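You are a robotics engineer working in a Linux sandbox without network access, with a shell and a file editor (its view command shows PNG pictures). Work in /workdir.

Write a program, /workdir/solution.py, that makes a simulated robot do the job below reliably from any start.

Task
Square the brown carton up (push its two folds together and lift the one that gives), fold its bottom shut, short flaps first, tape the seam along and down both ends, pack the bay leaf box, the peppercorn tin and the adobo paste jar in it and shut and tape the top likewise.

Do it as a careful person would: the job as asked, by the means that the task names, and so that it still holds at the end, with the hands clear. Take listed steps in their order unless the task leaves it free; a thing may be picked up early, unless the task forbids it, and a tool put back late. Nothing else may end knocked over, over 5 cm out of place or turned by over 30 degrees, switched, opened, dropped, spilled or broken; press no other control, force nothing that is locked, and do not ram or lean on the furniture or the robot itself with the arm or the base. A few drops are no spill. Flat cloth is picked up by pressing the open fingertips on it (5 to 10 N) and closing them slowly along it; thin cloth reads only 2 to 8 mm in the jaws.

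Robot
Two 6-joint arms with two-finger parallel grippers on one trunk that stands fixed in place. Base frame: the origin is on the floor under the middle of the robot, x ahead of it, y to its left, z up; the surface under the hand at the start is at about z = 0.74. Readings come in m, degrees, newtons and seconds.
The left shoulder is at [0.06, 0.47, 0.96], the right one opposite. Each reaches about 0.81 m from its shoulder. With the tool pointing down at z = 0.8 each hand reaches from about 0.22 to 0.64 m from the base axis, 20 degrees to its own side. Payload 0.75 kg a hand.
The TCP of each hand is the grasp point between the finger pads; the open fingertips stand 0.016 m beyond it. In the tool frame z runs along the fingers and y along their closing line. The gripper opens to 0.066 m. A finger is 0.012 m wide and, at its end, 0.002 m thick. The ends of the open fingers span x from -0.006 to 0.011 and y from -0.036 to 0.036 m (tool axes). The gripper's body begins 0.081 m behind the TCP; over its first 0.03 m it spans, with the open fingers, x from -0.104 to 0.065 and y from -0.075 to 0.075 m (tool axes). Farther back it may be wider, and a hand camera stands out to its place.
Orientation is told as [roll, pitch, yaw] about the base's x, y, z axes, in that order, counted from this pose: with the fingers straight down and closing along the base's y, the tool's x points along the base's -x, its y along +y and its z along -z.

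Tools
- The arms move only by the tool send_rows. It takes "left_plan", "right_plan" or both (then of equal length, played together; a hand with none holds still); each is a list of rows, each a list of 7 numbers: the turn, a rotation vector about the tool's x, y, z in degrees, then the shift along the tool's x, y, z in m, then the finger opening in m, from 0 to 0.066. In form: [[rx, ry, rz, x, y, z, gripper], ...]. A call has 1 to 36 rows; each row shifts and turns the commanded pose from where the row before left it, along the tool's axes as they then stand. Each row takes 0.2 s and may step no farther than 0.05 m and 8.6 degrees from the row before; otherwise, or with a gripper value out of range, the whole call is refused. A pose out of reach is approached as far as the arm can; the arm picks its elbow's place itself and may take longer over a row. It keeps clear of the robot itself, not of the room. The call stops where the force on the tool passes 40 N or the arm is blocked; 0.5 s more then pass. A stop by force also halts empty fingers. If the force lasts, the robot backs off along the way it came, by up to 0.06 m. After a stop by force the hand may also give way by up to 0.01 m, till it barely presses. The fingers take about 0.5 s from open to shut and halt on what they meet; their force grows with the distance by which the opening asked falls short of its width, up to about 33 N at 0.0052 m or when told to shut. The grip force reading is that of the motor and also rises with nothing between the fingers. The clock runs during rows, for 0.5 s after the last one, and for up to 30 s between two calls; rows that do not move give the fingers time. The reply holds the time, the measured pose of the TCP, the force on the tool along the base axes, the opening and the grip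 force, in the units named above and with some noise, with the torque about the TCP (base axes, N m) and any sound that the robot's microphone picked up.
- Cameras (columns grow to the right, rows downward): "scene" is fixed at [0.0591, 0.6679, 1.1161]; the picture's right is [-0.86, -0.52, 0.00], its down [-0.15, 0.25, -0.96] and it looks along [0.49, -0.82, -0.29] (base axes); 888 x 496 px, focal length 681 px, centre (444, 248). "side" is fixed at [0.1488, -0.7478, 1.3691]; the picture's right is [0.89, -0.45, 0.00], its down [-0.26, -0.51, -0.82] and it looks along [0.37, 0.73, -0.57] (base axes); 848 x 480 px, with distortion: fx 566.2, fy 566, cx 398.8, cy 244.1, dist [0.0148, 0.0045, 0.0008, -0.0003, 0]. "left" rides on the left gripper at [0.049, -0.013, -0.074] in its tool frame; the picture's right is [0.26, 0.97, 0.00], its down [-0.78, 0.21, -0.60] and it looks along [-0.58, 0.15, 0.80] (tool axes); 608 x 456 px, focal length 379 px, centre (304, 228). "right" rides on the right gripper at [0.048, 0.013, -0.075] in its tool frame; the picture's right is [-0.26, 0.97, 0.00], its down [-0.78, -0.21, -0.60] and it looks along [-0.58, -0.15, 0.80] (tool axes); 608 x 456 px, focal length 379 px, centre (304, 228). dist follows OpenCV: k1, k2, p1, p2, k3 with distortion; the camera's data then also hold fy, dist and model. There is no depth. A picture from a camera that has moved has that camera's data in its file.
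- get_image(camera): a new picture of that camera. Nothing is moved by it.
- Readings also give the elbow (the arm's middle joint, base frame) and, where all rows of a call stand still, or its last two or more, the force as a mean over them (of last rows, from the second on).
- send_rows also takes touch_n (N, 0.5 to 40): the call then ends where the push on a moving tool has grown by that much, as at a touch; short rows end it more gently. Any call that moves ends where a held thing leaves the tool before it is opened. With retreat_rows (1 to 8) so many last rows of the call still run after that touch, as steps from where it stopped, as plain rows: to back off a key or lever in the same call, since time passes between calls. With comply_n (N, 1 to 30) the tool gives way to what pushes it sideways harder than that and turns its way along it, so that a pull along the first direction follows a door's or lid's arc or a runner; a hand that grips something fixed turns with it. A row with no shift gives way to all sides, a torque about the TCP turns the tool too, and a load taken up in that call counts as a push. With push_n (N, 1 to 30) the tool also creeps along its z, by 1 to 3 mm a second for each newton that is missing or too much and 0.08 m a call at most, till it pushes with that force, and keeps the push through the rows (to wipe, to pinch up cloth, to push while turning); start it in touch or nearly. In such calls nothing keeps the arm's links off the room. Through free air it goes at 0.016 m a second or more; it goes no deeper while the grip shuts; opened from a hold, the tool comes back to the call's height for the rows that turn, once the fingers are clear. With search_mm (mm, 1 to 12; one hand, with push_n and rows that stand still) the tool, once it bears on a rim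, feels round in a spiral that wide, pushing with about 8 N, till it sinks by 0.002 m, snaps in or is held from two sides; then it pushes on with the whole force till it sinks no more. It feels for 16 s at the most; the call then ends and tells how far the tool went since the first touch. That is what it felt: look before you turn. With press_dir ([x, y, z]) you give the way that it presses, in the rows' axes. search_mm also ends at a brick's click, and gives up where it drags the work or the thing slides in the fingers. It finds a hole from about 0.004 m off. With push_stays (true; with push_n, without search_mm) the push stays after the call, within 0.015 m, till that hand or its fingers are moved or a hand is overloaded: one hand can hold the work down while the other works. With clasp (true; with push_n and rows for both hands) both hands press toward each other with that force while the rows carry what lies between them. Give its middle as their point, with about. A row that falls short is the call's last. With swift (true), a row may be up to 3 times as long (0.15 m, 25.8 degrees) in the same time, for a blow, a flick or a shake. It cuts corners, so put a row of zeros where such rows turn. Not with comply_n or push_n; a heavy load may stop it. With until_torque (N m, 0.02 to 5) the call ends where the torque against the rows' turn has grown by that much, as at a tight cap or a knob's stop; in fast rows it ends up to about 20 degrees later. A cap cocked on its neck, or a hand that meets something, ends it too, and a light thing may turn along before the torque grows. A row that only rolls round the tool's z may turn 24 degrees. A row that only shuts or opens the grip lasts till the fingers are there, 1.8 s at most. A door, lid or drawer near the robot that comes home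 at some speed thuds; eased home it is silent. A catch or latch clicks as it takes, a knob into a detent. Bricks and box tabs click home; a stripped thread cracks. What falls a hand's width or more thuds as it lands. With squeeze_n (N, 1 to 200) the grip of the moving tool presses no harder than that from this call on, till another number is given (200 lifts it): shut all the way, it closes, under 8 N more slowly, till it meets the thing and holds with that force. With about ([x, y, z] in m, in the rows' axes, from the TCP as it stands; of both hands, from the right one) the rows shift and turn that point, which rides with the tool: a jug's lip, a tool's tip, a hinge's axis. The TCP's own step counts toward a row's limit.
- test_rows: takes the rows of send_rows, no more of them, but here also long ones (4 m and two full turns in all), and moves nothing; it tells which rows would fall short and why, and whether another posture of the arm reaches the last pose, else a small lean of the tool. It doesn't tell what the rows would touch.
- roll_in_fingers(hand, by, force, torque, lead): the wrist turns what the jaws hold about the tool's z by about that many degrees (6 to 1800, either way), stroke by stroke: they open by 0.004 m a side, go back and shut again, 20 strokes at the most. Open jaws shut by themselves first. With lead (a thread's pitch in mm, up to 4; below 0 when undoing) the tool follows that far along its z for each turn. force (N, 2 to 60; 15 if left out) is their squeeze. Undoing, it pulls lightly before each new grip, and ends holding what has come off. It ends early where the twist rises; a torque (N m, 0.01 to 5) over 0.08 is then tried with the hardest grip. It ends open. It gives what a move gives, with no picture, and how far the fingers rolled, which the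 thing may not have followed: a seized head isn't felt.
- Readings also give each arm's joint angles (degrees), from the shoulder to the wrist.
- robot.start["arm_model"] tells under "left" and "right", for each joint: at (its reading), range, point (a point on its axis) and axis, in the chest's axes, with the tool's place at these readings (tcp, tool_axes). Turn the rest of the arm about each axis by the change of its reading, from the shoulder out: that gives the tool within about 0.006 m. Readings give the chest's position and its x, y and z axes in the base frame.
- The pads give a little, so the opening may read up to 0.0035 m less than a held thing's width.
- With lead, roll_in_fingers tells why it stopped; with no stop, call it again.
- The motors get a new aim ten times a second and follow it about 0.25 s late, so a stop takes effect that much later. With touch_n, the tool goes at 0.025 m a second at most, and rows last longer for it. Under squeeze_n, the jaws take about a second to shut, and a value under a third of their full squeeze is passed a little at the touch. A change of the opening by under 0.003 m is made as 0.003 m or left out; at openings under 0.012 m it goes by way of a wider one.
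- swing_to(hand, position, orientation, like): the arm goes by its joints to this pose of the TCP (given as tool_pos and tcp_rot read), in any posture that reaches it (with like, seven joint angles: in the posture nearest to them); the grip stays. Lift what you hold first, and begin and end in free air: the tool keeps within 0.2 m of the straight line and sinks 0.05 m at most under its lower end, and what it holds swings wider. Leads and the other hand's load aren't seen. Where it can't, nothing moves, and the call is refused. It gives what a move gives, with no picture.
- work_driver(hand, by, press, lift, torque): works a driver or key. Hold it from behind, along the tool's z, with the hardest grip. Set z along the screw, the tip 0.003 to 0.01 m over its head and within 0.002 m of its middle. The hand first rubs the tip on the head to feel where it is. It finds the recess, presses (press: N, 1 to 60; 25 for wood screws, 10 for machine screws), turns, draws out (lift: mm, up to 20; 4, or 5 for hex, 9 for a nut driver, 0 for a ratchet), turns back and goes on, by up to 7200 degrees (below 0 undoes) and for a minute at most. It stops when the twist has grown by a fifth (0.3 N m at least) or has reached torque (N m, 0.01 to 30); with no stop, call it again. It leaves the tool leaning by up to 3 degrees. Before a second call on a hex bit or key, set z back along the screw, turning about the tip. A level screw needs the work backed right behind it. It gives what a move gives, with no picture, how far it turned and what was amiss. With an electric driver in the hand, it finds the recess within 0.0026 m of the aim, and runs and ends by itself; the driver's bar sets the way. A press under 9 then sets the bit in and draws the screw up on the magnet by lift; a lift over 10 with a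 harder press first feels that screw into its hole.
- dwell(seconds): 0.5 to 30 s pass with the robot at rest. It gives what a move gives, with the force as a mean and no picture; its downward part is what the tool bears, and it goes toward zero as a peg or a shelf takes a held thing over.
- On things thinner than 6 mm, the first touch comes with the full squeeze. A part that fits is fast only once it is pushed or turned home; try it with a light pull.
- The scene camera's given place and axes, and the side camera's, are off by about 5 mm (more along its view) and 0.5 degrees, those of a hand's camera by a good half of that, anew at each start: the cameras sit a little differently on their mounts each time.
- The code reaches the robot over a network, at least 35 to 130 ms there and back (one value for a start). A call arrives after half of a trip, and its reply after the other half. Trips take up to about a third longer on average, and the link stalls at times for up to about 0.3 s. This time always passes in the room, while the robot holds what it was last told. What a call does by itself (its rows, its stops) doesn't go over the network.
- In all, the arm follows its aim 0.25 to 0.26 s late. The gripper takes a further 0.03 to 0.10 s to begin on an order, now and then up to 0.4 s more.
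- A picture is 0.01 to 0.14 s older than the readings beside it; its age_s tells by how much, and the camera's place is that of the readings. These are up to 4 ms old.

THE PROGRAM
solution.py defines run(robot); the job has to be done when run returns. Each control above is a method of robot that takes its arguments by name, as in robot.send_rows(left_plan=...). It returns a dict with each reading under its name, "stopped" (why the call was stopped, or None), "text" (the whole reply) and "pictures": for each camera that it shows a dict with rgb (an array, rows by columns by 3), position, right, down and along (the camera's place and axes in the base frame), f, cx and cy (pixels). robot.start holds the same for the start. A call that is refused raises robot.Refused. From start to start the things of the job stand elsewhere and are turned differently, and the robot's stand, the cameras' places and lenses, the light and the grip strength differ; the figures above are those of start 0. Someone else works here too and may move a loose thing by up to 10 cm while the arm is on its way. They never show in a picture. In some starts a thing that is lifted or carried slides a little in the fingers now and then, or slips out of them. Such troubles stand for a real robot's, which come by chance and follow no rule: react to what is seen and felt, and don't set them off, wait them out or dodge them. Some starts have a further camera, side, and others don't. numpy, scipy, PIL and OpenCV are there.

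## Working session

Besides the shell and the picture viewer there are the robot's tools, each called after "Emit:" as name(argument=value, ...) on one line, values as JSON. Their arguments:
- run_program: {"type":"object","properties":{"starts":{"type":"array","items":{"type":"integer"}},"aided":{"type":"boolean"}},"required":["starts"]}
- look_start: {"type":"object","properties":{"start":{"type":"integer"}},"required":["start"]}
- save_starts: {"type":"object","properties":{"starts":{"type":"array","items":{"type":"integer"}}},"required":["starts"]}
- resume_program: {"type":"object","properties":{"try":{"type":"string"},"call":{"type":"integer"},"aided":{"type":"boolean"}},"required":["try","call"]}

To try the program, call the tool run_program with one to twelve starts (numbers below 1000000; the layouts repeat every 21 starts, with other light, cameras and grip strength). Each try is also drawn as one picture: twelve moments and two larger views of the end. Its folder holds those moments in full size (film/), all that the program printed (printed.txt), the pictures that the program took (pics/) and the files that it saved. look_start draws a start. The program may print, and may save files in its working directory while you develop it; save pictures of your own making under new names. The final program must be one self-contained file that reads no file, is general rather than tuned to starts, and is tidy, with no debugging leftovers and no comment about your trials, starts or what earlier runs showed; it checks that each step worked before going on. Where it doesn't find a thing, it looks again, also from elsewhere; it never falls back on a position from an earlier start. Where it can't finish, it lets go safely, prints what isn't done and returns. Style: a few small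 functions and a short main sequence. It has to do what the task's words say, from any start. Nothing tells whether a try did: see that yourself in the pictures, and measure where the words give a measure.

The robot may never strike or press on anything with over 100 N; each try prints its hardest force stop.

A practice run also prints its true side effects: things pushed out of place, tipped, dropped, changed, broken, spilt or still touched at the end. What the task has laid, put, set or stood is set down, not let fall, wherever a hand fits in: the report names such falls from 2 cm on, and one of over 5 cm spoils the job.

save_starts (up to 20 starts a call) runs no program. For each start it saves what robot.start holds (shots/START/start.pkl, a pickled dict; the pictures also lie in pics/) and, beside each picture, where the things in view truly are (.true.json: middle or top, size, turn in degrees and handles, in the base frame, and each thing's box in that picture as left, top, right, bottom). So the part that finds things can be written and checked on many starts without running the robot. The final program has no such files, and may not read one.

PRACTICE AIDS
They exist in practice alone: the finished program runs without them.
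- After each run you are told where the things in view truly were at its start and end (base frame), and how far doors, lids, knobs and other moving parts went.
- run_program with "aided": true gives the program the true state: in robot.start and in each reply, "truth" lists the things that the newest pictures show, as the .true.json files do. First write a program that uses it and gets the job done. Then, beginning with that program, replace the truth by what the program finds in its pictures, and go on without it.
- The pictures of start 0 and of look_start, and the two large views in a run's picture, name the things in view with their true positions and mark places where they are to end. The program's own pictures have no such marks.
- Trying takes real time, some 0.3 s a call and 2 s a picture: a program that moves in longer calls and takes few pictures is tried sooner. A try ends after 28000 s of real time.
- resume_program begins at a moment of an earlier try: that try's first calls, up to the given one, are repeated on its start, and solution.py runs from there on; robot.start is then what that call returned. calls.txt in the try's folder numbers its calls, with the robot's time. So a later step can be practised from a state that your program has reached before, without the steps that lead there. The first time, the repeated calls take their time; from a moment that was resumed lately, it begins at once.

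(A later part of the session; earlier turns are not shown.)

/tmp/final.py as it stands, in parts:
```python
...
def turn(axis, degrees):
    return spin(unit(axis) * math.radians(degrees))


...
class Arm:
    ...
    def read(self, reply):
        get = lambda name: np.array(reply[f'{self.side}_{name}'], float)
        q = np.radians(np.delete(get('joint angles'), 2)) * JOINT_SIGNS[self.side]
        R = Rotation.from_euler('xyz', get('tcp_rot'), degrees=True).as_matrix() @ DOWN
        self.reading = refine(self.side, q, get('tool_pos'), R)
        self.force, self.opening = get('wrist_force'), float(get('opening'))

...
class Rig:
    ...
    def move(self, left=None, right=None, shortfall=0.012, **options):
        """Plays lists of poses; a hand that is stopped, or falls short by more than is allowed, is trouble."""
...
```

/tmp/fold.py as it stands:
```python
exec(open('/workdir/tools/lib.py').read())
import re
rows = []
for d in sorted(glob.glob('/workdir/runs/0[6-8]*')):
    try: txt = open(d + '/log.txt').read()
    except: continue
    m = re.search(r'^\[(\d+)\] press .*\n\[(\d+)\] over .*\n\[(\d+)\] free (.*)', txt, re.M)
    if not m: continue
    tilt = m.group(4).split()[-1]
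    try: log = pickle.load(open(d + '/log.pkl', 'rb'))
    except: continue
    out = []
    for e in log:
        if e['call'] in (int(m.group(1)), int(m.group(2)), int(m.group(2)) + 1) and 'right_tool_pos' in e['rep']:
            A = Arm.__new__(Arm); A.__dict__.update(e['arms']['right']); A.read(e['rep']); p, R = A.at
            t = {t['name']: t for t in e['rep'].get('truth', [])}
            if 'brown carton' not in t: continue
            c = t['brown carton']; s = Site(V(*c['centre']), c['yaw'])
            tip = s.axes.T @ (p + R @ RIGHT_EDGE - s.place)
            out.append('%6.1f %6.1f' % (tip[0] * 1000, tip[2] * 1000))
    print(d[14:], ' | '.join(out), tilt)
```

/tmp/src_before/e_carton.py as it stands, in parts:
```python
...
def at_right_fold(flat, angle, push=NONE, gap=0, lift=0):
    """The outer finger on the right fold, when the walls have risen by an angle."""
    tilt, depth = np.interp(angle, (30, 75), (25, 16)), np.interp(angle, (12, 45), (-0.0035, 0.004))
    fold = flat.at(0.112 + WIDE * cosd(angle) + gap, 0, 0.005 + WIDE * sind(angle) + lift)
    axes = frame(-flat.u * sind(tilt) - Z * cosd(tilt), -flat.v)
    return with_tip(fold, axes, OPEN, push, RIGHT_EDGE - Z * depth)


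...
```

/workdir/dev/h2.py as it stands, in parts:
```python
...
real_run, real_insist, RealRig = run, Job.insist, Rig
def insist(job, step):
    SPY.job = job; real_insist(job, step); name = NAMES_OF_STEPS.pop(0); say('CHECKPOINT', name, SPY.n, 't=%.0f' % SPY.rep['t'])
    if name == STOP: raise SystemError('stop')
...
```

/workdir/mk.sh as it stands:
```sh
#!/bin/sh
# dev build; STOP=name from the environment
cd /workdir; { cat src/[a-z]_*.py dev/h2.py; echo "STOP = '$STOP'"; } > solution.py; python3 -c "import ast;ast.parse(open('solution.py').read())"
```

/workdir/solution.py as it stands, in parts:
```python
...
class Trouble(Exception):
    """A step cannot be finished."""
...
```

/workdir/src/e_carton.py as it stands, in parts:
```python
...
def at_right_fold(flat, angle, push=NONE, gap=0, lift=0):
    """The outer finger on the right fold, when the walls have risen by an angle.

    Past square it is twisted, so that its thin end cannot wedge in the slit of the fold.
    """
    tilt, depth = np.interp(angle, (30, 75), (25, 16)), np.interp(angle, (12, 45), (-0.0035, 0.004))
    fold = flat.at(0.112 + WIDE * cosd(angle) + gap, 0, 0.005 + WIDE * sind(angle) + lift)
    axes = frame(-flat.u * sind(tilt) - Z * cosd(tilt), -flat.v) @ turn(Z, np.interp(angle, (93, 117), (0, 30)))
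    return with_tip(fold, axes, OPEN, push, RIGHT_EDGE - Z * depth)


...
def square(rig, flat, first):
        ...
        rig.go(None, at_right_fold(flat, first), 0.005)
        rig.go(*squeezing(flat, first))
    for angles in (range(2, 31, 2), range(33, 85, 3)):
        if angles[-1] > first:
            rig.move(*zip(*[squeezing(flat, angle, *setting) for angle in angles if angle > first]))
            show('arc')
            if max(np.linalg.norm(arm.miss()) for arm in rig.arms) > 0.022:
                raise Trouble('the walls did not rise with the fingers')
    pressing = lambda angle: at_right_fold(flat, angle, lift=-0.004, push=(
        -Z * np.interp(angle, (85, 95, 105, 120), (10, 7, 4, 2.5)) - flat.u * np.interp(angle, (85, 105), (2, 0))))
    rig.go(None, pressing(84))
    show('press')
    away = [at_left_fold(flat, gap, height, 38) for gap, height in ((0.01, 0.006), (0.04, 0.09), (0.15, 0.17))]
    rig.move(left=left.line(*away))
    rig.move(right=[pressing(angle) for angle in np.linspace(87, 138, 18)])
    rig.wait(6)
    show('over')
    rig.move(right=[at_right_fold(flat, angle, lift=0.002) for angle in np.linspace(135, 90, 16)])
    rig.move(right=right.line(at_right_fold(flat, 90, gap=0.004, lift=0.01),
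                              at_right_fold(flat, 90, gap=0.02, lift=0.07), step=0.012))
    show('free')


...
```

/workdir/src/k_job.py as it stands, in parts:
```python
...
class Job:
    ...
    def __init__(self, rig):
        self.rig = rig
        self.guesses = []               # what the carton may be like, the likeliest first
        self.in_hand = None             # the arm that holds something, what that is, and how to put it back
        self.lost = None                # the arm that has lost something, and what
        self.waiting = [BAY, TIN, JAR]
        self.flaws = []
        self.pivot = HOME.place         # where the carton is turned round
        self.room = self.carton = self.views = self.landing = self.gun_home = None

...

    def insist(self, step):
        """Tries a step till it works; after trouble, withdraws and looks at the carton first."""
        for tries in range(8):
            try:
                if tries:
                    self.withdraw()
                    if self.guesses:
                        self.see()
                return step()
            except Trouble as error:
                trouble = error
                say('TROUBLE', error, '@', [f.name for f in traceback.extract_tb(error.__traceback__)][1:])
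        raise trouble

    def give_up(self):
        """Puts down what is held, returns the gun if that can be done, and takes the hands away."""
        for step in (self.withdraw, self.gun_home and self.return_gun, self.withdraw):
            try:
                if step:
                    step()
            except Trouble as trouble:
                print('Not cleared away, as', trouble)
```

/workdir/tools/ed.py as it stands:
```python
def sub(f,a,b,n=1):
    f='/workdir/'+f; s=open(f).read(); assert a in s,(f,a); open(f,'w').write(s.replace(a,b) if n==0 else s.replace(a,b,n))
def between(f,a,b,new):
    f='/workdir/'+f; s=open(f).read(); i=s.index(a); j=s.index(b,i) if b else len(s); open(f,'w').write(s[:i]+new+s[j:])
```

Emit:
run_program(starts=[460,439,418,463], aided=true)

```text
start 460: the program ran to its end; ended at 177 s after 85 calls; force stops 0; side effects: none; picture: runs/083_start460/film.png
truly, at the start (base frame, m): brown carton middle [0.44, -0.232, 0.742], turned -81.0 degrees; bay leaf box middle [0.67, 0.122, 0.762], turned -72.0 degrees; brown carton inside top [0.396, -0.239, 0.818], turned -81.0 degrees; peppercorn tin middle [0.593, 0.102, 0.764], turned -76.0 degrees; adobo paste jar middle [0.515, 0.083, 0.764], turned -76.0 degrees; brown carton left bottom flap middle [0.35, -0.211, 0.748], turned to 0.0 degrees (shut 90.0, open 0.0); brown carton left wall middle [0.434, -0.197, 0.748], turned to 2.0 degrees (shut 90.0, open 0.0); brown carton front bottom flap middle [0.352, -0.246, 0.742], turned to 0.0 degrees (shut 90.0, open 0.0); brown carton left top flap middle [0.518, -0.183, 0.748], turned to 0.0 degrees (shut 90.0, open 0.0); brown carton front top flap middle [0.527, -0.217, 0.742], turned to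 0.0 degrees (shut 90.0, open 0.0); brown carton back bottom flap middle [0.377, -0.394, 0.751], turned to 0.0 degrees (shut 90.0, open 0.0); brown carton back wall middle [0.464, -0.38, 0.751], turned to 178.0 degrees (shut 90.0, open 0.0); brown carton right bottom flap middle [0.386, -0.428, 0.744], turned to -0.0 degrees (shut 90.0, open 0.0); brown carton right wall middle [0.47, -0.414, 0.744], turned to 2.0 degrees (shut 90.0, open 0.0); brown carton back top flap middle [0.552, -0.365, 0.751], turned to 0.0 degrees (shut 90.0, open 0.0); brown carton right top flap middle [0.554, -0.4, 0.744], turned to -0.0 degrees (shut 90.0, open 0.0)
truly, at the end (base frame, m): brown carton middle [0.391, -0.126, 0.742], turned -92.0 degrees; bay leaf box middle [0.671, 0.123, 0.762], turned -72.0 degrees; brown carton inside top [0.347, -0.124, 0.818], turned -92.0 degrees; peppercorn tin middle [0.594, 0.104, 0.764], turned -76.0 degrees; adobo paste jar middle [0.516, 0.085, 0.764], turned -76.0 degrees; brown carton back bottom flap middle [0.303, -0.121, 0.895], turned to 0.0 degrees (shut 90.0, open 0.0); brown carton back wall middle [0.391, -0.124, 0.895], turned to 89.5 degrees (shut 90.0, open 0.0); brown carton back top flap middle [0.48, -0.127, 0.896], turned to -1.2 degrees (shut 90.0, open 0.0); brown carton left bottom flap middle [0.31, -0.01, 0.819], turned to 0.0 degrees (shut 90.0, open 0.0); brown carton left wall middle [0.395, -0.013, 0.819], turned to 90.5 degrees (shut 90.0, open 0.0); brown carton right wall middle [0.388, -0.237, 0.819], turned to 90.5 degrees (shut 90.0, open 0.0); brown carton right bottom flap middle [0.303, -0.234, 0.819], turned to -0.0 degrees (shut 90.0, open 0.0); brown carton right top flap middle [0.473, -0.239, 0.819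], turned to -0.0 degrees (shut 90.0, open 0.0); brown carton left top flap middle [0.48, -0.017, 0.819], turned to 1.4 degrees (shut 90.0, open 0.0); brown carton front bottom flap middle [0.303, -0.123, 0.742], turned to 0.4 degrees (shut 90.0, open 0.0); brown carton front top flap middle [0.48, -0.129, 0.742], turned to 0.0 degrees (shut 90.0, open 0.0)
truly, parts that move: brown carton left bottom flap turns from 90 (shut) to 0 (open) degrees: 0 at the start, 0 to 0 on the way, 0 at the end; brown carton left wall turns from 90 (shut) to 0 (open) degrees: 2 at the start, 2 to 135 on the way, 90.5 at the end; brown carton front bottom flap turns from 90 (shut) to 0 (open) degrees: 0 at the start, 0 to 0.4 on the way, 0.4 at the end; brown carton left top flap turns from 90 (shut) to 0 (open) degrees: 0 at the start, 0 to 4 on the way, 1.4 at the end; brown carton front top flap turns from 90 (shut) to 0 (open) degrees: 0 at the start, 0 to 0 on the way, 0 at the end; brown carton back bottom flap turns from 90 (shut) to 0 (open) degrees: 0 at the start, 0 to 0 on the way, 0 at the end; brown carton back wall turns from 90 (shut) to 0 (open) degrees: 178 at the start, 45 to 178 on the way, 89.5 at the end; brown carton right bottom flap turns from 90 (shut) to 0 (open) degrees: -0 at the start, -0 to -0 on the way, -0 at the end

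start 439: the program ran to its end; ended at 179 s after 84 calls; force stops 0; side effects: none; picture: runs/083_start439/film.png
truly, at the start (base frame, m): bay leaf box middle [0.67, 0.122, 0.762], turned -72.0 degrees; brown carton inside top [0.396, -0.239, 0.818], turned -81.0 degrees; peppercorn tin middle [0.593, 0.102, 0.764], turned -76.0 degrees; adobo paste jar middle [0.515, 0.083, 0.764], turned -76.0 degrees; brown carton back bottom flap middle [0.377, -0.394, 0.751], turned to 0.0 degrees (shut 90.0, open 0.0); brown carton back wall middle [0.464, -0.38, 0.751], turned to 178.0 degrees (shut 90.0, open 0.0); brown carton front bottom flap middle [0.352, -0.246, 0.742], turned to 0.0 degrees (shut 90.0, open 0.0); brown carton left bottom flap middle [0.35, -0.211, 0.748], turned to 0.0 degrees (shut 90.0, open 0.0); brown carton left wall middle [0.434, -0.197, 0.748], turned to 2.0 degrees (shut 90.0, open 0.0); brown carton right bottom flap middle [0.386, -0.428, 0.744], turned to -0.0 degrees (shut 90.0, open 0.0); brown carton right wall middle [0.47, -0.415, 0.744], turned to 2.0 degrees (shut 90.0, open 0.0); brown carton back top flap middle [0.552, -0.365, 0.751], turned to 0.0 degrees (shut 90.0, open 0.0); brown carton front top flap middle [0.527, -0.217, 0.742], turned to 0.0 degrees (shut 90.0, open 0.0); brown carton left top flap middle [0.518, -0.183, 0.748], turned to 0.0 degrees (shut 90.0, open 0.0); brown carton right top flap middle [0.554, -0.401, 0.744], turned to -0.0 degrees (shut 90.0, open 0.0); red tape gun middle [0.502, -0.632, 0.769], turned 7.0 degrees
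truly, at the end (base frame, m): brown carton middle [0.397, -0.128, 0.742], turned -91.0 degrees; bay leaf box middle [0.671, 0.123, 0.762], turned -72.0 degrees; brown carton inside top [0.352, -0.127, 0.818], turned -91.0 degrees; peppercorn tin middle [0.594, 0.104, 0.764], turned -76.0 degrees; adobo paste jar middle [0.516, 0.084, 0.764], turned -76.0 degrees; brown carton back bottom flap middle [0.308, -0.124, 0.895], turned to 0.0 degrees (shut 90.0, open 0.0); brown carton back wall middle [0.397, -0.126, 0.895], turned to 89.4 degrees (shut 90.0, open 0.0); brown carton back top flap middle [0.486, -0.128, 0.896], turned to -1.2 degrees (shut 90.0, open 0.0); brown carton left bottom flap middle [0.315, -0.013, 0.819], turned to 0.0 degrees (shut 90.0, open 0.0); brown carton left wall middle [0.4, -0.015, 0.819], turned to 90.6 degrees (shut 90.0, open 0.0); brown carton right wall middle [0.394, -0.239, 0.819], turned to 90.6 degrees (shut 90.0, open 0.0); brown carton right bottom flap middle [0.309, -0.237, 0.819], turned to -0.0 degrees (shut 90.0, open 0.0); brown carton right top flap middle [0.479, -0.241, 0.819], turned to -0.0 degrees (shut 90.0, open 0.0); brown carton left top flap middle [0.484, -0.018, 0.819], turned to 1.4 degrees (shut 90.0, open 0.0); brown carton front bottom flap middle [0.308, -0.126, 0.742], turned to 0.4 degrees (shut 90.0, open 0.0); brown carton front top flap middle [0.486, -0.13, 0.742], turned to 0.0 degrees (shut 90.0, open 0.0)
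truly, parts that move: brown carton back bottom flap turns from 90 (shut) to 0 (open) degrees: 0 at the start, 0 to 0 on the way, 0 at the end; brown carton back wall turns from 90 (shut) to 0 (open) degrees: 178 at the start, 45 to 178 on the way, 89.4 at the end; brown carton front bottom flap turns from 90 (shut) to 0 (open) degrees: 0 at the start, 0 to 0.4 on the way, 0.4 at the end; brown carton left bottom flap turns from 90 (shut) to 0 (open) degrees: 0 at the start, 0 to 0 on the way, 0 at the end; brown carton left wall turns from 90 (shut) to 0 (open) degrees: 2 at the start, 2 to 135 on the way, 90.6 at the end; brown carton right bottom flap turns from 90 (shut) to 0 (open) degrees: -0 at the start, -0 to -0 on the way, -0 at the end; brown carton right wall turns from 90 (shut) to 0 (open) degrees: 2 at the start, 2 to 135 on the way, 90.6 at the end; brown carton back top flap turns from 90 (shut) to 0 (open) degrees: 0 at the start, -1.2 to 0 on the way, -1.2 at the end

start 418: the program ran to its end; ended at 169 s after 85 calls; force stops 0; side effects: none; picture: runs/083_start418/film.png
truly, at the start (base frame, m): brown carton middle [0.44, -0.232, 0.742], turned -81.0 degrees; bay leaf box middle [0.67, 0.122, 0.762], turned -72.0 degrees; brown carton inside top [0.396, -0.239, 0.818], turned -81.0 degrees; peppercorn tin middle [0.593, 0.102, 0.764], turned -76.0 degrees; adobo paste jar middle [0.515, 0.083, 0.764], turned -76.0 degrees; brown carton back bottom flap middle [0.377, -0.394, 0.751], turned to 0.0 degrees (shut 90.0, open 0.0); brown carton front bottom flap middle [0.352, -0.246, 0.742], turned to 0.0 degrees (shut 90.0, open 0.0); brown carton left bottom flap middle [0.35, -0.211, 0.748], turned to 0.0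 degrees (shut 90.0, open 0.0); brown carton back wall middle [0.464, -0.38, 0.751], turned to 178.0 degrees (shut 90.0, open 0.0); brown carton left wall middle [0.434, -0.197, 0.748], turned to 2.0 degrees (shut 90.0, open 0.0); brown carton right bottom flap middle [0.386, -0.428, 0.744], turned to -0.0 degrees (shut 90.0, open 0.0); brown carton right wall middle [0.47, -0.415, 0.744], turned to 2.0 degrees (shut 90.0, open 0.0); brown carton back top flap middle [0.552, -0.365, 0.751], turned to 0.0 degrees (shut 90.0, open 0.0); brown carton front top flap middle [0.527, -0.217, 0.742], turned to 0.0 degrees (shut 90.0, open 0.0); brown carton left top flap middle [0.518, -0.183, 0.748], turned to 0.0 degrees (shut 90.0, open 0.0); brown carton right top flap middle [0.554, -0.401, 0.744], turned to -0.0 degrees (shut 90.0, open 0.0)
truly, at the end (base frame, m): brown carton middle [0.405, -0.13, 0.742], turned -95.0 degrees; bay leaf box middle [0.67, 0.122, 0.762], turned -72.0 degrees; brown carton inside top [0.361, -0.126, 0.818], turned -95.0 degrees; peppercorn tin middle [0.593, 0.102, 0.764], turned -76.0 degrees; adobo paste jar middle [0.515, 0.083, 0.764], turned -76.0 degrees; brown carton back bottom flap middle [0.317, -0.12, 0.895], turned to 0.0 degrees (shut 90.0, open 0.0); brown carton back wall middle [0.405, -0.128, 0.895], turned to 89.3 degrees (shut 90.0, open 0.0); brown carton left bottom flap middle [0.331, -0.01, 0.819], turned to 0.0 degrees (shut 90.0, open 0.0); brown carton back top flap middle [0.494, -0.136, 0.895], turned to 0.0 degrees (shut 90.0, open 0.0); brown carton left wall middle [0.415, -0.018, 0.819], turned to 90.7 degrees (shut 90.0, open 0.0); brown carton right wall middle [0.396, -0.241, 0.819], turned to 90.7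 degrees (shut 90.0, open 0.0); brown carton right bottom flap middle [0.311, -0.233, 0.819], turned to -0.0 degrees (shut 90.0, open 0.0); brown carton right top flap middle [0.48, -0.248, 0.819], turned to -0.0 degrees (shut 90.0, open 0.0); brown carton left top flap middle [0.5, -0.025, 0.819], turned to 0.0 degrees (shut 90.0, open 0.0); brown carton front bottom flap middle [0.317, -0.122, 0.742], turned to 0.0 degrees (shut 90.0, open 0.0); brown carton front top flap middle [0.494, -0.138, 0.742], turned to 0.0 degrees (shut 90.0, open 0.0)
truly, parts that move: brown carton back bottom flap turns from 90 (shut) to 0 (open) degrees: 0 at the start, 0 to 0 on the way, 0 at the end; brown carton front bottom flap turns from 90 (shut) to 0 (open) degrees: 0 at the start, 0 to 0.1 on the way, 0 at the end; brown carton left bottom flap turns from 90 (shut) to 0 (open) degrees: 0 at the start, 0 to 0 on the way, 0 at the end; brown carton back wall turns from 90 (shut) to 0 (open) degrees: 178 at the start, 45 to 178 on the way, 89.3 at the end; brown carton left wall turns from 90 (shut) to 0 (open) degrees: 2 at the start, 2 to 135 on the way, 90.7 at the end; brown carton right bottom flap turns from 90 (shut) to 0 (open) degrees: -0 at the start, -0 to -0 on the way, -0 at the end; brown carton right wall turns from 90 (shut) to 0 (open) degrees: 2 at the start, 2 to 135 on the way, 90.7 at the end; brown carton back top flap turns from 90 (shut) to 0 (open) degrees: 0 at the start, 0 to 0 on the way, 0 at the end

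start 463: the program ran to its end; ended at 220 s after 113 calls; force stops 0; side effects: none; picture: runs/083_start463/film.png
truly, at the start (base frame, m): brown carton middle [0.482, -0.207, 0.742], turned -95.0 degrees; bay leaf box middle [0.541, 0.039, 0.762], turned -163.0 degrees; brown carton inside top [0.438, -0.203, 0.818], turned -95.0 degrees; peppercorn tin middle [0.523, 0.117, 0.764], turned -167.0 degrees; adobo paste jar middle [0.506, 0.196, 0.764], turned -167.0 degrees; brown carton left bottom flap middle [0.401, -0.164, 0.748], turned to 0.0 degrees (shut 90.0, open 0.0); brown carton front bottom flap middle [0.394, -0.199, 0.742], turned to 0.0 degrees (shut 90.0, open 0.0); brown carton left wall middle [0.485, -0.172, 0.748], turned to 2.0 degrees (shut 90.0, open 0.0); brown carton back bottom flap middle [0.38, -0.348, 0.751], turned to 0.0 degrees (shut 90.0, open 0.0); pink tray middle [0.523, 0.117, 0.747], turned -167.0 degrees; brown carton right bottom flap middle [0.381, -0.383, 0.744], turned to -0.0 degrees (shut 90.0, open 0.0); brown carton back wall middle [0.469, -0.356, 0.751], turned to 178.0 degrees (shut 90.0, open 0.0); brown carton left top flap middle [0.57, -0.179, 0.748], turned to 0.0 degrees (shut 90.0, open 0.0); brown carton front top flap middle [0.571, -0.215, 0.742], turned to 0.0 degrees (shut 90.0, open 0.0); brown carton right wall middle [0.465, -0.391, 0.744], turned to 2.0 degrees (shut 90.0, open 0.0)
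truly, at the end (base frame, m): brown carton middle [0.43, -0.142, 0.742], turned -114.0 degrees; bay leaf box middle [0.542, 0.042, 0.762], turned -163.0 degrees; brown carton inside top [0.389, -0.124, 0.818], turned -114.0 degrees; peppercorn tin middle [0.524, 0.12, 0.764], turned -167.0 degrees; adobo paste jar middle [0.507, 0.198, 0.764], turned -167.0 degrees; brown carton back bottom flap middle [0.349, -0.105, 0.895], turned to 0.0 degrees (shut 90.0, open 0.0); brown carton back wall middle [0.43, -0.14, 0.895], turned to 89.2 degrees (shut 90.0, open 0.0); brown carton back top flap middle [0.512, -0.176, 0.895], turned to 0.0 degrees (shut 90.0, open 0.0); brown carton right wall middle [0.385, -0.244, 0.819], turned to 90.8 degrees (shut 90.0, open 0.0); brown carton left bottom flap middle [0.397, -0.005, 0.819], turned to 0.0 degrees (shut 90.0, open 0.0); brown carton right top flap middle [0.463, -0.278, 0.819], turned to -0.0 degrees (shut 90.0, open 0.0); brown carton right bottom flap middle [0.307, -0.21, 0.819], turned to -0.0 degrees (shut 90.0, open 0.0); brown carton left wall middle [0.475, -0.039, 0.819], turned to 90.8 degrees (shut 90.0, open 0.0); brown carton left top flap middle [0.553, -0.073, 0.819], turned to 0.0 degrees (shut 90.0, open 0.0); brown carton front bottom flap middle [0.348, -0.107, 0.742], turned to 0.0 degrees (shut 90.0, open 0.0); brown carton front top flap middle [0.511, -0.178, 0.742], turned to 0.0 degrees (shut 90.0, open 0.0)
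truly, parts that move: brown carton left bottom flap turns from 90 (shut) to 0 (open) degrees: 0 at the start, 0 to 0 on the way, 0 at the end; brown carton front bottom flap turns from 90 (shut) to 0 (open) degrees: 0 at the start, 0 to 0 on the way, 0 at the end; brown carton left wall turns from 90 (shut) to 0 (open) degrees: 2 at the start, 2 to 135 on the way, 90.8 at the end; brown carton back bottom flap turns from 90 (shut) to 0 (open) degrees: 0 at the start, 0 to 0 on the way, 0 at the end; brown carton right bottom flap turns from 90 (shut) to 0 (open) degrees: -0 at the start, -0 to -0 on the way, -0 at the end; brown carton back wall turns from 90 (shut) to 0 (open) degrees: 178 at the start, 45 to 178 on the way, 89.2 at the end; brown carton left top flap turns from 90 (shut) to 0 (open) degrees: 0 at the start, 0 to 0 on the way, 0 at the end; brown carton front top flap turns from 90 (shut) to 0 (open) degrees: 0 at the start, 0 to 0 on the way, 0 at the end
```

```bash
cd /workdir; grep -h -E '^\[[0-9]+\] (press|over|free) ' runs/083_start*/log.txt | cut -c1-150; sed -i 's/0\[6-8\]\*/083*/' /tmp/fold.py; python3 /tmp/fold.py
```

```text
[77] press t=146 l:e-2/-3/4 F7/-6/-7 o0 r:e2/-0/5 F-9/-6/22 o65 w 86.2 b 0/-0/0/0 t 0/-0/0/0 394/-150/745 -80/2
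[80] over t=159 l:e-2/1/3 F4/-5/-3 o0 r:e8/-3/7 F-6/-9/16 o66 w 135.0 b 0/-0/0/0 t 0/-0/0/0 405/-137/742 -95/0
[82] free t=165 l:e-3/1/3 F3/-2/-2 o0 r:e0/-1/-0 F1/1/-6 o66 w 90.7 b 0/-0/0/0 t 0/-0/0/0 405/-130/742 -95/0
[76] press t=156 l:e-1/-2/4 F8/-8/-7 o0 r:e3/-1/5 F-9/-7/23 o66 w 85.2 b 0/-0/0/0 t 0/-0/0/0 405/-146/744 -82/1
[79] over t=169 l:e3/3/2 F6/-4/-3 o0 r:e7/-6/3 F-5/-8/9 o66 w 135.0 b 0/-0/0/0 t 4/-0/0/-1 399/-132/742 -90/0
[81] free t=175 l:e3/3/3 F4/-4/-2 o0 r:e-1/-1/1 F2/1/-4 o66 w 90.6 b 0/-0/0/0 t 1/-0/0/-1 397/-128/742 -91/0
[77] press t=154 l:e1/-2/5 F7/-7/-5 o0 r:e3/1/6 F-4/-5/26 o65 w 86.6 b 0/-0/0/0 t 0/-0/0/0 403/-147/744 -81/1
[80] over t=167 l:e2/3/1 F5/-5/-3 o0 r:e6/-5/2 F-6/-8/10 o66 w 135.0 b 0/-0/0/0 t 4/-0/0/-1 393/-129/742 -91/0
[82] free t=173 l:e2/3/1 F4/-3/-3 o0 r:e-0/0/-2 F1/1/-5 o66 w 90.5 b 0/-0/0/0 t 1/-0/0/-1 391/-126/742 -92/0
[105] press t=198 l:e-2/-3/0 F10/-6/-7 o0 r:e2/0/8 F-6/-5/27 o65 w 85.5 b 0/-0/0/0 t 0/-0/0/0 412/-147/745 -99/2
[108] over t=211 l:e0/1/3 F7/-4/-3 o0 r:e8/-5/13 F-8/-9/20 o66 w 135.0 b 0/-0/0/0 t 0/-0/0/0 427/-144/742 -114/0
[110] free t=216 l:e-0/1/3 F5/-3/-2 o0 r:e0/-4/-0 F2/1/-6 o66 w 90.8 b 0/-0/0/0 t 0/-0/0/0 430/-142/742 -114/0
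083_start418  129.8  146.7 |   19.0  102.5 |  131.4  150.8 -95/0
083_start439  130.6  147.8 |   22.9   98.3 |  131.7  152.1 -91/0
083_start460  128.0  148.6 |   25.1   97.9 |  131.6  150.6 -92/0
083_start463  120.0  148.8 |    4.7  107.8 |  116.5  152.0 -114/0
```

```bash
cd /workdir; python3 - <<'EOF'
exec(open('tools/ed.py').read())
sub('src/e_carton.py', '''    """The outer finger on the right fold, when the walls have risen by an angle.

    Past square it is twisted, so that its thin end cannot wedge in the slit of the fold.
    """
''', '''    """The outer finger on the right fold, when the walls have risen by an angle."""
''')
sub('src/e_carton.py', ''' @ turn(Z, np.interp(angle, (93, 117), (0, 30)))''', '')
sub('src/e_carton.py', '''    pressing = lambda angle: at_right_fold(flat, angle, lift=-0.004, push=(
''', '''    pressing = lambda angle: at_right_fold(flat, angle, lift=np.interp(angle, (114, 138), (-0.004, 0.004)), push=(
''')
sub('src/e_carton.py', '''    rig.move(right=[at_right_fold(flat, angle, lift=0.002) for''', '''    rig.move(right=[at_right_fold(flat, angle, lift=0.004) for''')
EOF
STOP=square ./mk.sh
```

```text
(no output)
```

Emit:
run_program(starts=[460,439,463], aided=true)

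```text
start 460: the program ran to its end; ended at 175 s after 85 calls; force stops 0; side effects: none; picture: runs/084_start460/film.png
truly, at the start (base frame, m): brown carton middle [0.44, -0.232, 0.742], turned -81.0 degrees; bay leaf box middle [0.67, 0.122, 0.762], turned -72.0 degrees; brown carton inside top [0.396, -0.239, 0.818], turned -81.0 degrees; peppercorn tin middle [0.593, 0.102, 0.764], turned -76.0 degrees; adobo paste jar middle [0.515, 0.083, 0.764], turned -76.0 degrees; brown carton left bottom flap middle [0.35, -0.211, 0.748], turned to 0.0 degrees (shut 90.0, open 0.0); brown carton left wall middle [0.434, -0.197, 0.748], turned to 2.0 degrees (shut 90.0, open 0.0); brown carton front bottom flap middle [0.352, -0.246, 0.742], turned to 0.0 degrees (shut 90.0, open 0.0); brown carton left top flap middle [0.518, -0.183, 0.748], turned to 0.0 degrees (shut 90.0, open 0.0); brown carton front top flap middle [0.527, -0.217, 0.742], turned to 0.0 degrees (shut 90.0, open 0.0); brown carton back bottom flap middle [0.377, -0.394, 0.751], turned to 0.0 degrees (shut 90.0, open 0.0); brown carton back wall middle [0.464, -0.38, 0.751], turned to 178.0 degrees (shut 90.0, open 0.0); brown carton right bottom flap middle [0.386, -0.428, 0.744], turned to -0.0 degrees (shut 90.0, open 0.0); brown carton right wall middle [0.47, -0.414, 0.744], turned to 2.0 degrees (shut 90.0, open 0.0); brown carton back top flap middle [0.552, -0.365, 0.751], turned to 0.0 degrees (shut 90.0, open 0.0); brown carton right top flap middle [0.554, -0.4, 0.744], turned to -0.0 degrees (shut 90.0, open 0.0)
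truly, at the end (base frame, m): brown carton middle [0.403, -0.144, 0.742], turned -83.0 degrees; bay leaf box middle [0.671, 0.122, 0.762], turned -72.0 degrees; brown carton inside top [0.359, -0.15, 0.818], turned -83.0 degrees; peppercorn tin middle [0.593, 0.103, 0.764], turned -76.0 degrees; adobo paste jar middle [0.515, 0.083, 0.764], turned -76.0 degrees; brown carton back bottom flap middle [0.315, -0.153, 0.895], turned to 0.0 degrees (shut 90.0, open 0.0); brown carton back wall middle [0.403, -0.142, 0.895], turned to 89.3 degrees (shut 90.0, open 0.0); brown carton left bottom flap middle [0.305, -0.043, 0.819], turned to 0.0 degrees (shut 90.0, open 0.0); brown carton back top flap middle [0.491, -0.131, 0.896], turned to -0.6 degrees (shut 90.0, open 0.0); brown carton left wall middle [0.389, -0.032, 0.819], turned to 90.7 degrees (shut 90.0, open 0.0); brown carton right bottom flap middle [0.332, -0.265, 0.819], turned to -0.0 degrees (shut 90.0, open 0.0); brown carton right wall middle [0.417, -0.254, 0.819], turned to 90.7 degrees (shut 90.0, open 0.0); brown carton left top flap middle [0.473, -0.023, 0.819], turned to 1.4 degrees (shut 90.0, open 0.0); brown carton right top flap middle [0.501, -0.244, 0.819], turned to -0.0 degrees (shut 90.0, open 0.0); brown carton front bottom flap middle [0.315, -0.155, 0.742], turned to 0.1 degrees (shut 90.0, open 0.0); brown carton front top flap middle [0.491, -0.134, 0.742], turned to 0.0 degrees (shut 90.0, open 0.0)
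truly, parts that move: brown carton left bottom flap turns from 90 (shut) to 0 (open) degrees: 0 at the start, 0 to 0 on the way, 0 at the end; brown carton left wall turns from 90 (shut) to 0 (open) degrees: 2 at the start, 2 to 135 on the way, 90.7 at the end; brown carton front bottom flap turns from 90 (shut) to 0 (open) degrees: 0 at the start, 0 to 0.1 on the way, 0.1 at the end; brown carton left top flap turns from 90 (shut) to 0 (open) degrees: 0 at the start, 0 to 3.1 on the way, 1.4 at the end; brown carton front top flap turns from 90 (shut) to 0 (open) degrees: 0 at the start, 0 to 0 on the way, 0 at the end; brown carton back bottom flap turns from 90 (shut) to 0 (open) degrees: 0 at the start, 0 to 0 on the way, 0 at the end; brown carton back wall turns from 90 (shut) to 0 (open) degrees: 178 at the start, 45 to 178 on the way, 89.3 at the end; brown carton right bottom flap turns from 90 (shut) to 0 (open) degrees: -0 at the start, -0 to -0 on the way, -0 at the end

start 439: the program ran to its end; ended at 178 s after 85 calls; force stops 0; side effects: none; picture: runs/084_start439/film.png
truly, at the start (base frame, m): bay leaf box middle [0.67, 0.122, 0.762], turned -72.0 degrees; brown carton inside top [0.396, -0.239, 0.818], turned -81.0 degrees; peppercorn tin middle [0.593, 0.102, 0.764], turned -76.0 degrees; adobo paste jar middle [0.515, 0.083, 0.764], turned -76.0 degrees; brown carton back bottom flap middle [0.377, -0.394, 0.751], turned to 0.0 degrees (shut 90.0, open 0.0); brown carton back wall middle [0.464, -0.38, 0.751], turned to 178.0 degrees (shut 90.0, open 0.0); brown carton front bottom flap middle [0.352, -0.246, 0.742], turned to 0.0 degrees (shut 90.0, open 0.0); brown carton left bottom flap middle [0.35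, -0.211, 0.748], turned to 0.0 degrees (shut 90.0, open 0.0); brown carton left wall middle [0.434, -0.197, 0.748], turned to 2.0 degrees (shut 90.0, open 0.0); brown carton right bottom flap middle [0.386, -0.428, 0.744], turned to -0.0 degrees (shut 90.0, open 0.0); brown carton right wall middle [0.47, -0.415, 0.744], turned to 2.0 degrees (shut 90.0, open 0.0); brown carton back top flap middle [0.552, -0.365, 0.751], turned to 0.0 degrees (shut 90.0, open 0.0); brown carton front top flap middle [0.527, -0.217, 0.742], turned to 0.0 degrees (shut 90.0, open 0.0); brown carton left top flap middle [0.518, -0.183, 0.748], turned to 0.0 degrees (shut 90.0, open 0.0); brown carton right top flap middle [0.554, -0.401, 0.744], turned to -0.0 degrees (shut 90.0, open 0.0); red tape gun middle [0.502, -0.632, 0.769], turned 7.0 degrees
truly, at the end (base frame, m): brown carton middle [0.4, -0.146, 0.742], turned -83.0 degrees; bay leaf box middle [0.67, 0.122, 0.762], turned -72.0 degrees; brown carton inside top [0.356, -0.152, 0.818], turned -83.0 degrees; peppercorn tin middle [0.593, 0.102, 0.764], turned -76.0 degrees; adobo paste jar middle [0.515, 0.083, 0.764], turned -76.0 degrees; brown carton back bottom flap middle [0.312, -0.156, 0.895], turned to 0.0 degrees (shut 90.0, open 0.0); brown carton back wall middle [0.4, -0.144, 0.895], turned to 89.3 degrees (shut 90.0, open 0.0); brown carton left bottom flap middle [0.302, -0.045, 0.819], turned to 0.0 degrees (shut 90.0, open 0.0); brown carton back top flap middle [0.488, -0.133, 0.895], turned to 0.0 degrees (shut 90.0, open 0.0); brown carton left wall middle [0.386, -0.034, 0.819], turned to 90.7 degrees (shut 90.0, open 0.0); brown carton right bottom flap middle [0.33, -0.267, 0.819], turned to -0.0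 degrees (shut 90.0, open 0.0); brown carton right wall middle [0.414, -0.256, 0.819], turned to 90.7 degrees (shut 90.0, open 0.0); brown carton left top flap middle [0.47, -0.025, 0.819], turned to 1.4 degrees (shut 90.0, open 0.0); brown carton right top flap middle [0.498, -0.246, 0.819], turned to -0.0 degrees (shut 90.0, open 0.0); brown carton front bottom flap middle [0.312, -0.158, 0.742], turned to 0.0 degrees (shut 90.0, open 0.0); brown carton front top flap middle [0.488, -0.135, 0.742], turned to 0.0 degrees (shut 90.0, open 0.0)
truly, parts that move: brown carton back bottom flap turns from 90 (shut) to 0 (open) degrees: 0 at the start, 0 to 0 on the way, 0 at the end; brown carton back wall turns from 90 (shut) to 0 (open) degrees: 178 at the start, 45 to 178 on the way, 89.3 at the end; brown carton front bottom flap turns from 90 (shut) to 0 (open) degrees: 0 at the start, 0 to 0 on the way, 0 at the end; brown carton left bottom flap turns from 90 (shut) to 0 (open) degrees: 0 at the start, 0 to 0 on the way, 0 at the end; brown carton left wall turns from 90 (shut) to 0 (open) degrees: 2 at the start, 2 to 135 on the way, 90.7 at the end; brown carton right bottom flap turns from 90 (shut) to 0 (open) degrees: -0 at the start, -0 to -0 on the way, -0 at the end; brown carton right wall turns from 90 (shut) to 0 (open) degrees: 2 at the start, 2 to 135 on the way, 90.7 at the end; brown carton back top flap turns from 90 (shut) to 0 (open) degrees: 0 at the start, 0 to 0 on the way, 0 at the end

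start 463: the program ran to its end; ended at 228 s after 121 calls; force stops 0; side effects: none; picture: runs/084_start463/film.png
truly, at the start (base frame, m): brown carton middle [0.482, -0.207, 0.742], turned -95.0 degrees; bay leaf box middle [0.541, 0.039, 0.762], turned -163.0 degrees; brown carton inside top [0.438, -0.203, 0.818], turned -95.0 degrees; peppercorn tin middle [0.523, 0.117, 0.764], turned -167.0 degrees; adobo paste jar middle [0.506, 0.196, 0.764], turned -167.0 degrees; brown carton left bottom flap middle [0.401, -0.164, 0.748], turned to 0.0 degrees (shut 90.0, open 0.0); brown carton front bottom flap middle [0.394, -0.199, 0.742], turned to 0.0 degrees (shut 90.0, open 0.0); brown carton left wall middle [0.485, -0.172, 0.748], turned to 2.0 degrees (shut 90.0, open 0.0); brown carton back bottom flap middle [0.38, -0.348, 0.751], turned to 0.0 degrees (shut 90.0, open 0.0); pink tray middle [0.523, 0.117, 0.747], turned -167.0 degrees; brown carton right bottom flap middle [0.381, -0.383, 0.744], turned to -0.0 degrees (shut 90.0, open 0.0); brown carton back wall middle [0.469, -0.356, 0.751], turned to 178.0 degrees (shut 90.0, open 0.0); brown carton left top flap middle [0.57, -0.179, 0.748], turned to 0.0 degrees (shut 90.0, open 0.0); brown carton front top flap middle [0.571, -0.215, 0.742], turned to 0.0 degrees (shut 90.0, open 0.0); brown carton right wall middle [0.465, -0.391, 0.744], turned to 2.0 degrees (shut 90.0, open 0.0)
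truly, at the end (base frame, m): brown carton middle [0.415, -0.142, 0.742], turned -97.0 degrees; bay leaf box middle [0.542, 0.046, 0.762], turned -163.0 degrees; brown carton inside top [0.37, -0.136, 0.818], turned -97.0 degrees; peppercorn tin middle [0.525, 0.124, 0.764], turned -167.0 degrees; adobo paste jar middle [0.508, 0.202, 0.764], turned -167.0 degrees; brown carton back bottom flap middle [0.327, -0.128, 0.895], turned to 0.0 degrees (shut 90.0, open 0.0); brown carton back wall middle [0.415, -0.14, 0.895], turned to 89.3 degrees (shut 90.0, open 0.0); brown carton left bottom flap middle [0.345, -0.019, 0.819], turned to 0.0 degrees (shut 90.0, open 0.0); brown carton back top flap middle [0.503, -0.152, 0.895], turned to 0.0 degrees (shut 90.0, open 0.0); brown carton right wall middle [0.4, -0.252, 0.819], turned to 90.7 degrees (shut 90.0, open 0.0); brown carton left wall middle [0.429, -0.03, 0.819], turned to 90.7 degrees (shut 90.0, open 0.0); brown carton right bottom flap middle [0.316, -0.241, 0.819], turned to -0.0 degrees (shut 90.0, open 0.0); brown carton right top flap middle [0.484, -0.263, 0.819], turned to -0.0 degrees (shut 90.0, open 0.0); brown carton left top flap middle [0.514, -0.041, 0.819], turned to 0.0 degrees (shut 90.0, open 0.0); brown carton front bottom flap middle [0.327, -0.13, 0.742], turned to 0.0 degrees (shut 90.0, open 0.0); brown carton front top flap middle [0.503, -0.153, 0.742], turned to 0.0 degrees (shut 90.0, open 0.0)
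truly, parts that move: brown carton left bottom flap turns from 90 (shut) to 0 (open) degrees: 0 at the start, 0 to 0 on the way, 0 at the end; brown carton front bottom flap turns from 90 (shut) to 0 (open) degrees: 0 at the start, 0 to 0 on the way, 0 at the end; brown carton left wall turns from 90 (shut) to 0 (open) degrees: 2 at the start, 2 to 135 on the way, 90.7 at the end; brown carton back bottom flap turns from 90 (shut) to 0 (open) degrees: 0 at the start, 0 to 0 on the way, 0 at the end; brown carton right bottom flap turns from 90 (shut) to 0 (open) degrees: -0 at the start, -0 to -0 on the way, -0 at the end; brown carton back wall turns from 90 (shut) to 0 (open) degrees: 178 at the start, 45 to 178 on the way, 89.3 at the end; brown carton left top flap turns from 90 (shut) to 0 (open) degrees: 0 at the start, 0 to 0 on the way, 0 at the end; brown carton front top flap turns from 90 (shut) to 0 (open) degrees: 0 at the start, 0 to 0 on the way, 0 at the end
```

```bash
cd /workdir; grep -h -E '^\[[0-9]+\] (press|over|free) ' runs/084_start*/log.txt | cut -c1-150; sed -i 's/083\*/084*/' /tmp/fold.py; python3 /tmp/fold.py
```

```text
[77] press t=154 l:e-3/-2/4 F7/-8/-7 o0 r:e-1/0/6 F-10/-7/23 o66 w 85.9 b 0/-0/0/0 t 0/-0/0/0 400/-146/744 -82/1
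[80] over t=168 l:e-1/-0/4 F4/-4/-2 o0 r:e5/-6/5 F-5/-8/11 o66 w 135.0 b 0/-0/0/0 t 2/-0/0/0 402/-147/742 -82/0
[82] free t=173 l:e-2/1/4 F2/-3/-2 o0 r:e-1/-2/-0 F1/2/-5 o66 w 90.7 b 0/-0/0/0 t 1/-0/0/0 400/-146/742 -83/0
[77] press t=152 l:e1/-0/5 F7/-9/-6 o0 r:e2/-1/6 F-7/-6/23 o66 w 85.4 b 0/-0/0/0 t 0/-0/0/0 403/-143/744 -81/1
[80] over t=165 l:e1/4/0 F6/-4/-4 o0 r:e10/-6/5 F-5/-8/14 o66 w 135.0 b 0/-0/0/0 t 3/-0/0/-1 404/-144/742 -83/0
[82] free t=170 l:e0/4/1 F4/-4/-3 o0 r:e1/-1/-1 F1/0/-6 o66 w 90.7 b 0/-0/0/0 t 1/-0/0/-1 403/-144/742 -83/0
[113] press t=206 l:e-1/-1/-0 F9/-7/-7 o0 r:e2/3/8 F-7/-6/22 o65 w 85.8 b 0/-0/0/0 t 0/-0/0/0 415/-142/745 -96/2
[116] over t=219 l:e0/2/-1 F7/-3/-3 o0 r:e6/-2/7 F-6/-8/13 o66 w 135.0 b 0/-0/0/0 t 0/-0/0/0 418/-141/742 -98/0
[118] free t=225 l:e-0/2/-1 F5/-2/-2 o0 r:e-1/2/1 F2/1/-5 o66 w 90.7 b 0/-0/0/0 t 0/-0/0/0 415/-142/742 -97/0
084_start439  128.8  148.1 |    7.8  108.7 |  114.3  154.2 -83/0
084_start460  131.7  148.3 |   10.0  108.8 |  114.6  152.8 -83/0
```

```bash
cd /workdir; python3 - <<'EOF'
exec(open('tools/ed.py').read())
sub('src/k_job.py', '''            except Trouble as error:
                trouble = error
''', '''            except (Trouble, ValueError, self.rig.robot.Refused) as error:
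                trouble = error
''')
sub('src/k_job.py', '''        raise trouble
''', '''        raise Trouble(trouble)
''')
sub('src/k_job.py', '''        for step in (self.withdraw, self.gun_home and self.return_gun, self.withdraw):
            try:
                if step:
                    step()
            except Trouble as trouble:
''', '''        self.guesses = []
        for step in filter(None, (self.withdraw, self.gun_home and self.return_gun, self.withdraw)):
            try:
                self.insist(step, 1)
            except Trouble as trouble:
''')
sub('src/k_job.py', '''    def insist(self, step):
        """Tries a step till it works; after trouble, withdraws and looks at the carton first."""
        for tries in range(8):
''', '''    def insist(self, step, times=8):
        """Tries a step till it works; after trouble, withdraws and looks at the carton first."""
        for tries in range(times):
''')
sub('src/k_job.py', '''        self.guesses = []
        for step in filter''', '''        for step in filter''')
sub('dev/h2.py', '''def insist(job, step):
    SPY.job = job;''', '''def insist(job, step, times=8):
    if times == 1: return real_insist(job, step, 1)
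    SPY.job = job;''')
EOF
./mk.sh; tail -1 solution.py; cat src/g_tape.py
```

```text
STOP = ''
# ---------------------------------------------------------------- taping

HANDLE = V(-0.048, -0.017, 0.029)                # where the gun is gripped, in its frame
BUTT = V(-0.138, -0.017, 0.029)                  # and where, to turn it over
HELD = frame(X * sind(41) - Z * cosd(41), -X).T  # its axes in the tool's frame once it bears on the hand
ROLLER = HELD @ V(0.189, -0.0335, 0)             # its roller's middle then
GUN_LOAD = (0.48, V(-0.055, 0.015, 0.04))
LOOSE_GRIP = 14                                  # a squeeze that carries it, but lets it swing


def pivoting(gun, angle, grip=0):
    """The hand on the handle when the gun is raised by an angle about its nose, which rests on the table."""
    return gun.points(HANDLE + V(1 - cosd(angle), 0, sind(angle)) * 0.19), gun.axes @ DOWN, grip, NONE


def check_gun(arm):
    if not 0.017 < arm.opening < 0.029:
        raise Trouble('the tape gun is not in the fingers')


def for_the_wrist(gun, spot):
    """The gun's site, turned about a spot on it as far as the right wrist needs to grip it there."""
    place = gun.points(spot * V(1, 1, 0))
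    twist = (gun.yaw - bearing(place - SHOULDER['right']) + 180) % 360 - 180
    return Site(place, gun.yaw + np.clip(twist, -162, 162) - twist).moved(*-spot[:2])


def take_gun(rig, gun):
    """Grips the handle from above and lets the gun swing in the fingers till it bears on the hand."""
    arm = rig.right
    over_handle = pivoting(for_the_wrist(gun, HANDLE), 0, OPEN)
    send(rig, arm, in_reach('right', raised(over_handle, 0.15)))
    gun = for_the_wrist(hover_over(rig, arm, GUN, gun, in_reach('right', raised(over_handle, 0.11))), HANDLE)
    grasp, lifted = pivoting(gun, 0, 0.05), raised(pivoting(gun, 44), 0.06)
    nearer = Site(gun.place + in_reach('right', lifted)[0] - lifted[0], gun.yaw)
    rig.go(None, raised(grasp, 0.04))
    rig.settle(arm)
    lower_round(rig, arm, grasp)
    rig.move(right=[pivoting(gun, 0)] * 5, squeeze_n=LOOSE_GRIP)
    show('shut', 1)
    check_gun(arm)
    arm.load = (0.25, NONE)
    rig.move(right=[pivoting(gun.toward(nearer, angle / 44), angle) for angle in range(4, 45, 4)])
    show('pivoted', 1)
    arm.load = GUN_LOAD
    rig.go(None, raised(arm.pose, 0.015), 0.005)
    rig.move(right=[arm.pose] * 3, squeeze_n=200)
    rig.go(None, raised(arm.pose, 0.045), 0.015)
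    show('lifted', 1)
    check_gun(arm)


def bring_round(rig, pose):
    """Carries the gun to a place that is clear of the carton, and only there turns it to a pose."""
    p, R = rig.right.goal
    swung = bearing(pose[0] - SHOULDER['right']) - bearing(p - SHOULDER['right'])
    rig.travel(None, (pose[0], turn(Z, swung) @ R, 0))
    rig.travel(None, pose)


def let_go_of_gun(rig):
    arm = rig.right
    arm.load = (0, NONE)
    rig.go(None, arm.pose)
    show('laid', 1)
    rig.move(right=[(*arm.goal, 0.05, NONE)] * 3)
    rig.go(None, raised(arm.pose, 0.14), 0.02)


def lay_gun_down(rig, gun):
    arm = rig.right
    arm.lever = NONE
    rig.travel(None, raised(pivoting(gun, 44), 0.07))
    rig.go(None, raised(pivoting(gun, 44), 0.02), 0.02)
    rig.settle(arm)
    rig.go(None, pivoting(gun, 44), 0.007)
    arm.load = (0.25, NONE)
    rig.move(right=[pivoting(gun, angle) for angle in range(42, -1, -3)])
    let_go_of_gun(rig)


def turn_gun_over(rig, fallen, rest):
    """Lifts the gun, which lies upside down, by the end of its handle, and lays it down to the other side."""
    arm, butt = rig.right, BUTT * V(1, -1, 1)
    turned = for_the_wrist(Site(fallen.points(butt * V(1, 1, 0)), fallen.yaw + 180), NONE)
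    grasp = fallen.points(butt), turned.axes @ DOWN, 0.05, NONE
    send(rig, arm, in_reach('right', raised(grasp, 0.13)))
    rig.go(None, raised(grasp, 0.04))
    rig.settle(arm)
    lower_round(rig, arm, grasp)
    rig.move(right=[(*grasp[:2], 0, NONE)] * 5, squeeze_n=LOOSE_GRIP)
    check_gun(arm)
    arm.load = (0.25, NONE)
    rig.go(None, in_reach('right', raised(arm.pose, 0.31)), 0.012)
    show('hanging', 1)
    arm.load = (GUN_LOAD[0], NONE)
    arc = [(rest.points(BUTT + V(0.285 * max(0, 0.7 - cosd(angle)), 0, 0.26 * sind(angle))),
            pointing(rest.yaw, angle / 3), 0, NONE) for angle in range(90, -1, -3)]
    bring_round(rig, (arc[0][0] + 0.05 * Z, arc[-1][1], 0))
    check_gun(arm)
    rig.move(right=arm.line(raised(arc[0], 0.04), arc[0], step=0.008))
    show('standing', 1)
    arm.load = (0.25, NONE)
    rig.move(right=arc)
    let_go_of_gun(rig)
    return rest


def rolling(rim, u, z, push=NONE):
    """The hand's pose for the gun, nose down, with its roller over the seam's line."""
    return with_tip(rim.at(u, 0, z), frame(-rim.v, -Z * cosd(2) + rim.u * sind(2)) @ HELD.T, 0, push, ROLLER)


def press_on_wall(rig, rim, z):
    """Presses the roller on the right end wall till it bears; returns how far in that is, and whether tape came off."""
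    u, ripped = 0.122, False
    rig.go(None, rolling(rim, 0.131, z), 0.005)
    for _ in range(3):
        rig.go(None, rolling(rim, u, z, -9 * rim.u), 0.005)
        ripped |= 'rip' in rig.heard
        slack = u - (rig.right.point(ROLLER) - rim.place) @ rim.u
        show(f'wall {u:.3f} slack {slack:.3f} {ripped}', 1)
        if slack < 0.009:
            break
        u -= min(0.008, slack - 0.005)
    return u, ripped


def tape_half(rig, seam):
    """Rolls tape up the right end wall and along the seam to past its middle."""
    arm = rig.right
    arm.lever = ROLLER
    rig.travel(None, rolling(seam, 0.2, 0.04))
    show('nose down', 1)
    for aside in (0.003, 0.013, -0.009):         # the gun hangs a little differently each time
        rim = seam.moved(v=aside)
        rig.go(None, rolling(rim, 0.145, -0.034), 0.02)
        rig.settle(arm)
        u, ripped = press_on_wall(rig, rim, -0.034)
        if ripped:
            break
        rig.go(None, rolling(rim, 0.138, -0.034), 0.006)
    else:
        raise Trouble('the tape does not stick')
    rig.go(None, rolling(rim, u, -0.008, Z - 9 * rim.u), 0.004)
    show('up', 1)
    rig.go(None, rolling(rim, 0.138, -0.008), 0.006)
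    at = lambda *where: rolling(rim.moved(v=-0.006), *where)
    rig.move(right=arm.line(at(0.136, 0.033), at(0.093, 0.033), step=0.02))
    rig.settle(arm)
    rig.move(right=arm.line(at(0.093, 0.021), at(0.093, 0.02, -6 * Z), step=0.005))
    show('top', 1)
    rig.go(None, at(-0.02, 0.02, -rim.u - 6 * Z), 0.006)
    show('rolled', 1)
    rig.move(right=arm.line(at(-0.02, 0.036), at(0.02, 0.07), at(0.2, 0.07), step=0.015))
    show('off', 1)


def take_hold(rig, rim):
    arm = rig.left
    rig.travel(raised(holding(rim), 0.08), None)
    rig.go(raised(holding(rim), 0.015), None)
    rig.settle(arm)
    rig.go(holding(rim), None, 0.005)


def let_go(rig, rim):
    rig.move(left=rig.left.line(raised(holding(rim), 0), raised(holding(rim.moved(u=-0.06)), 0.08), step=0.015))
```

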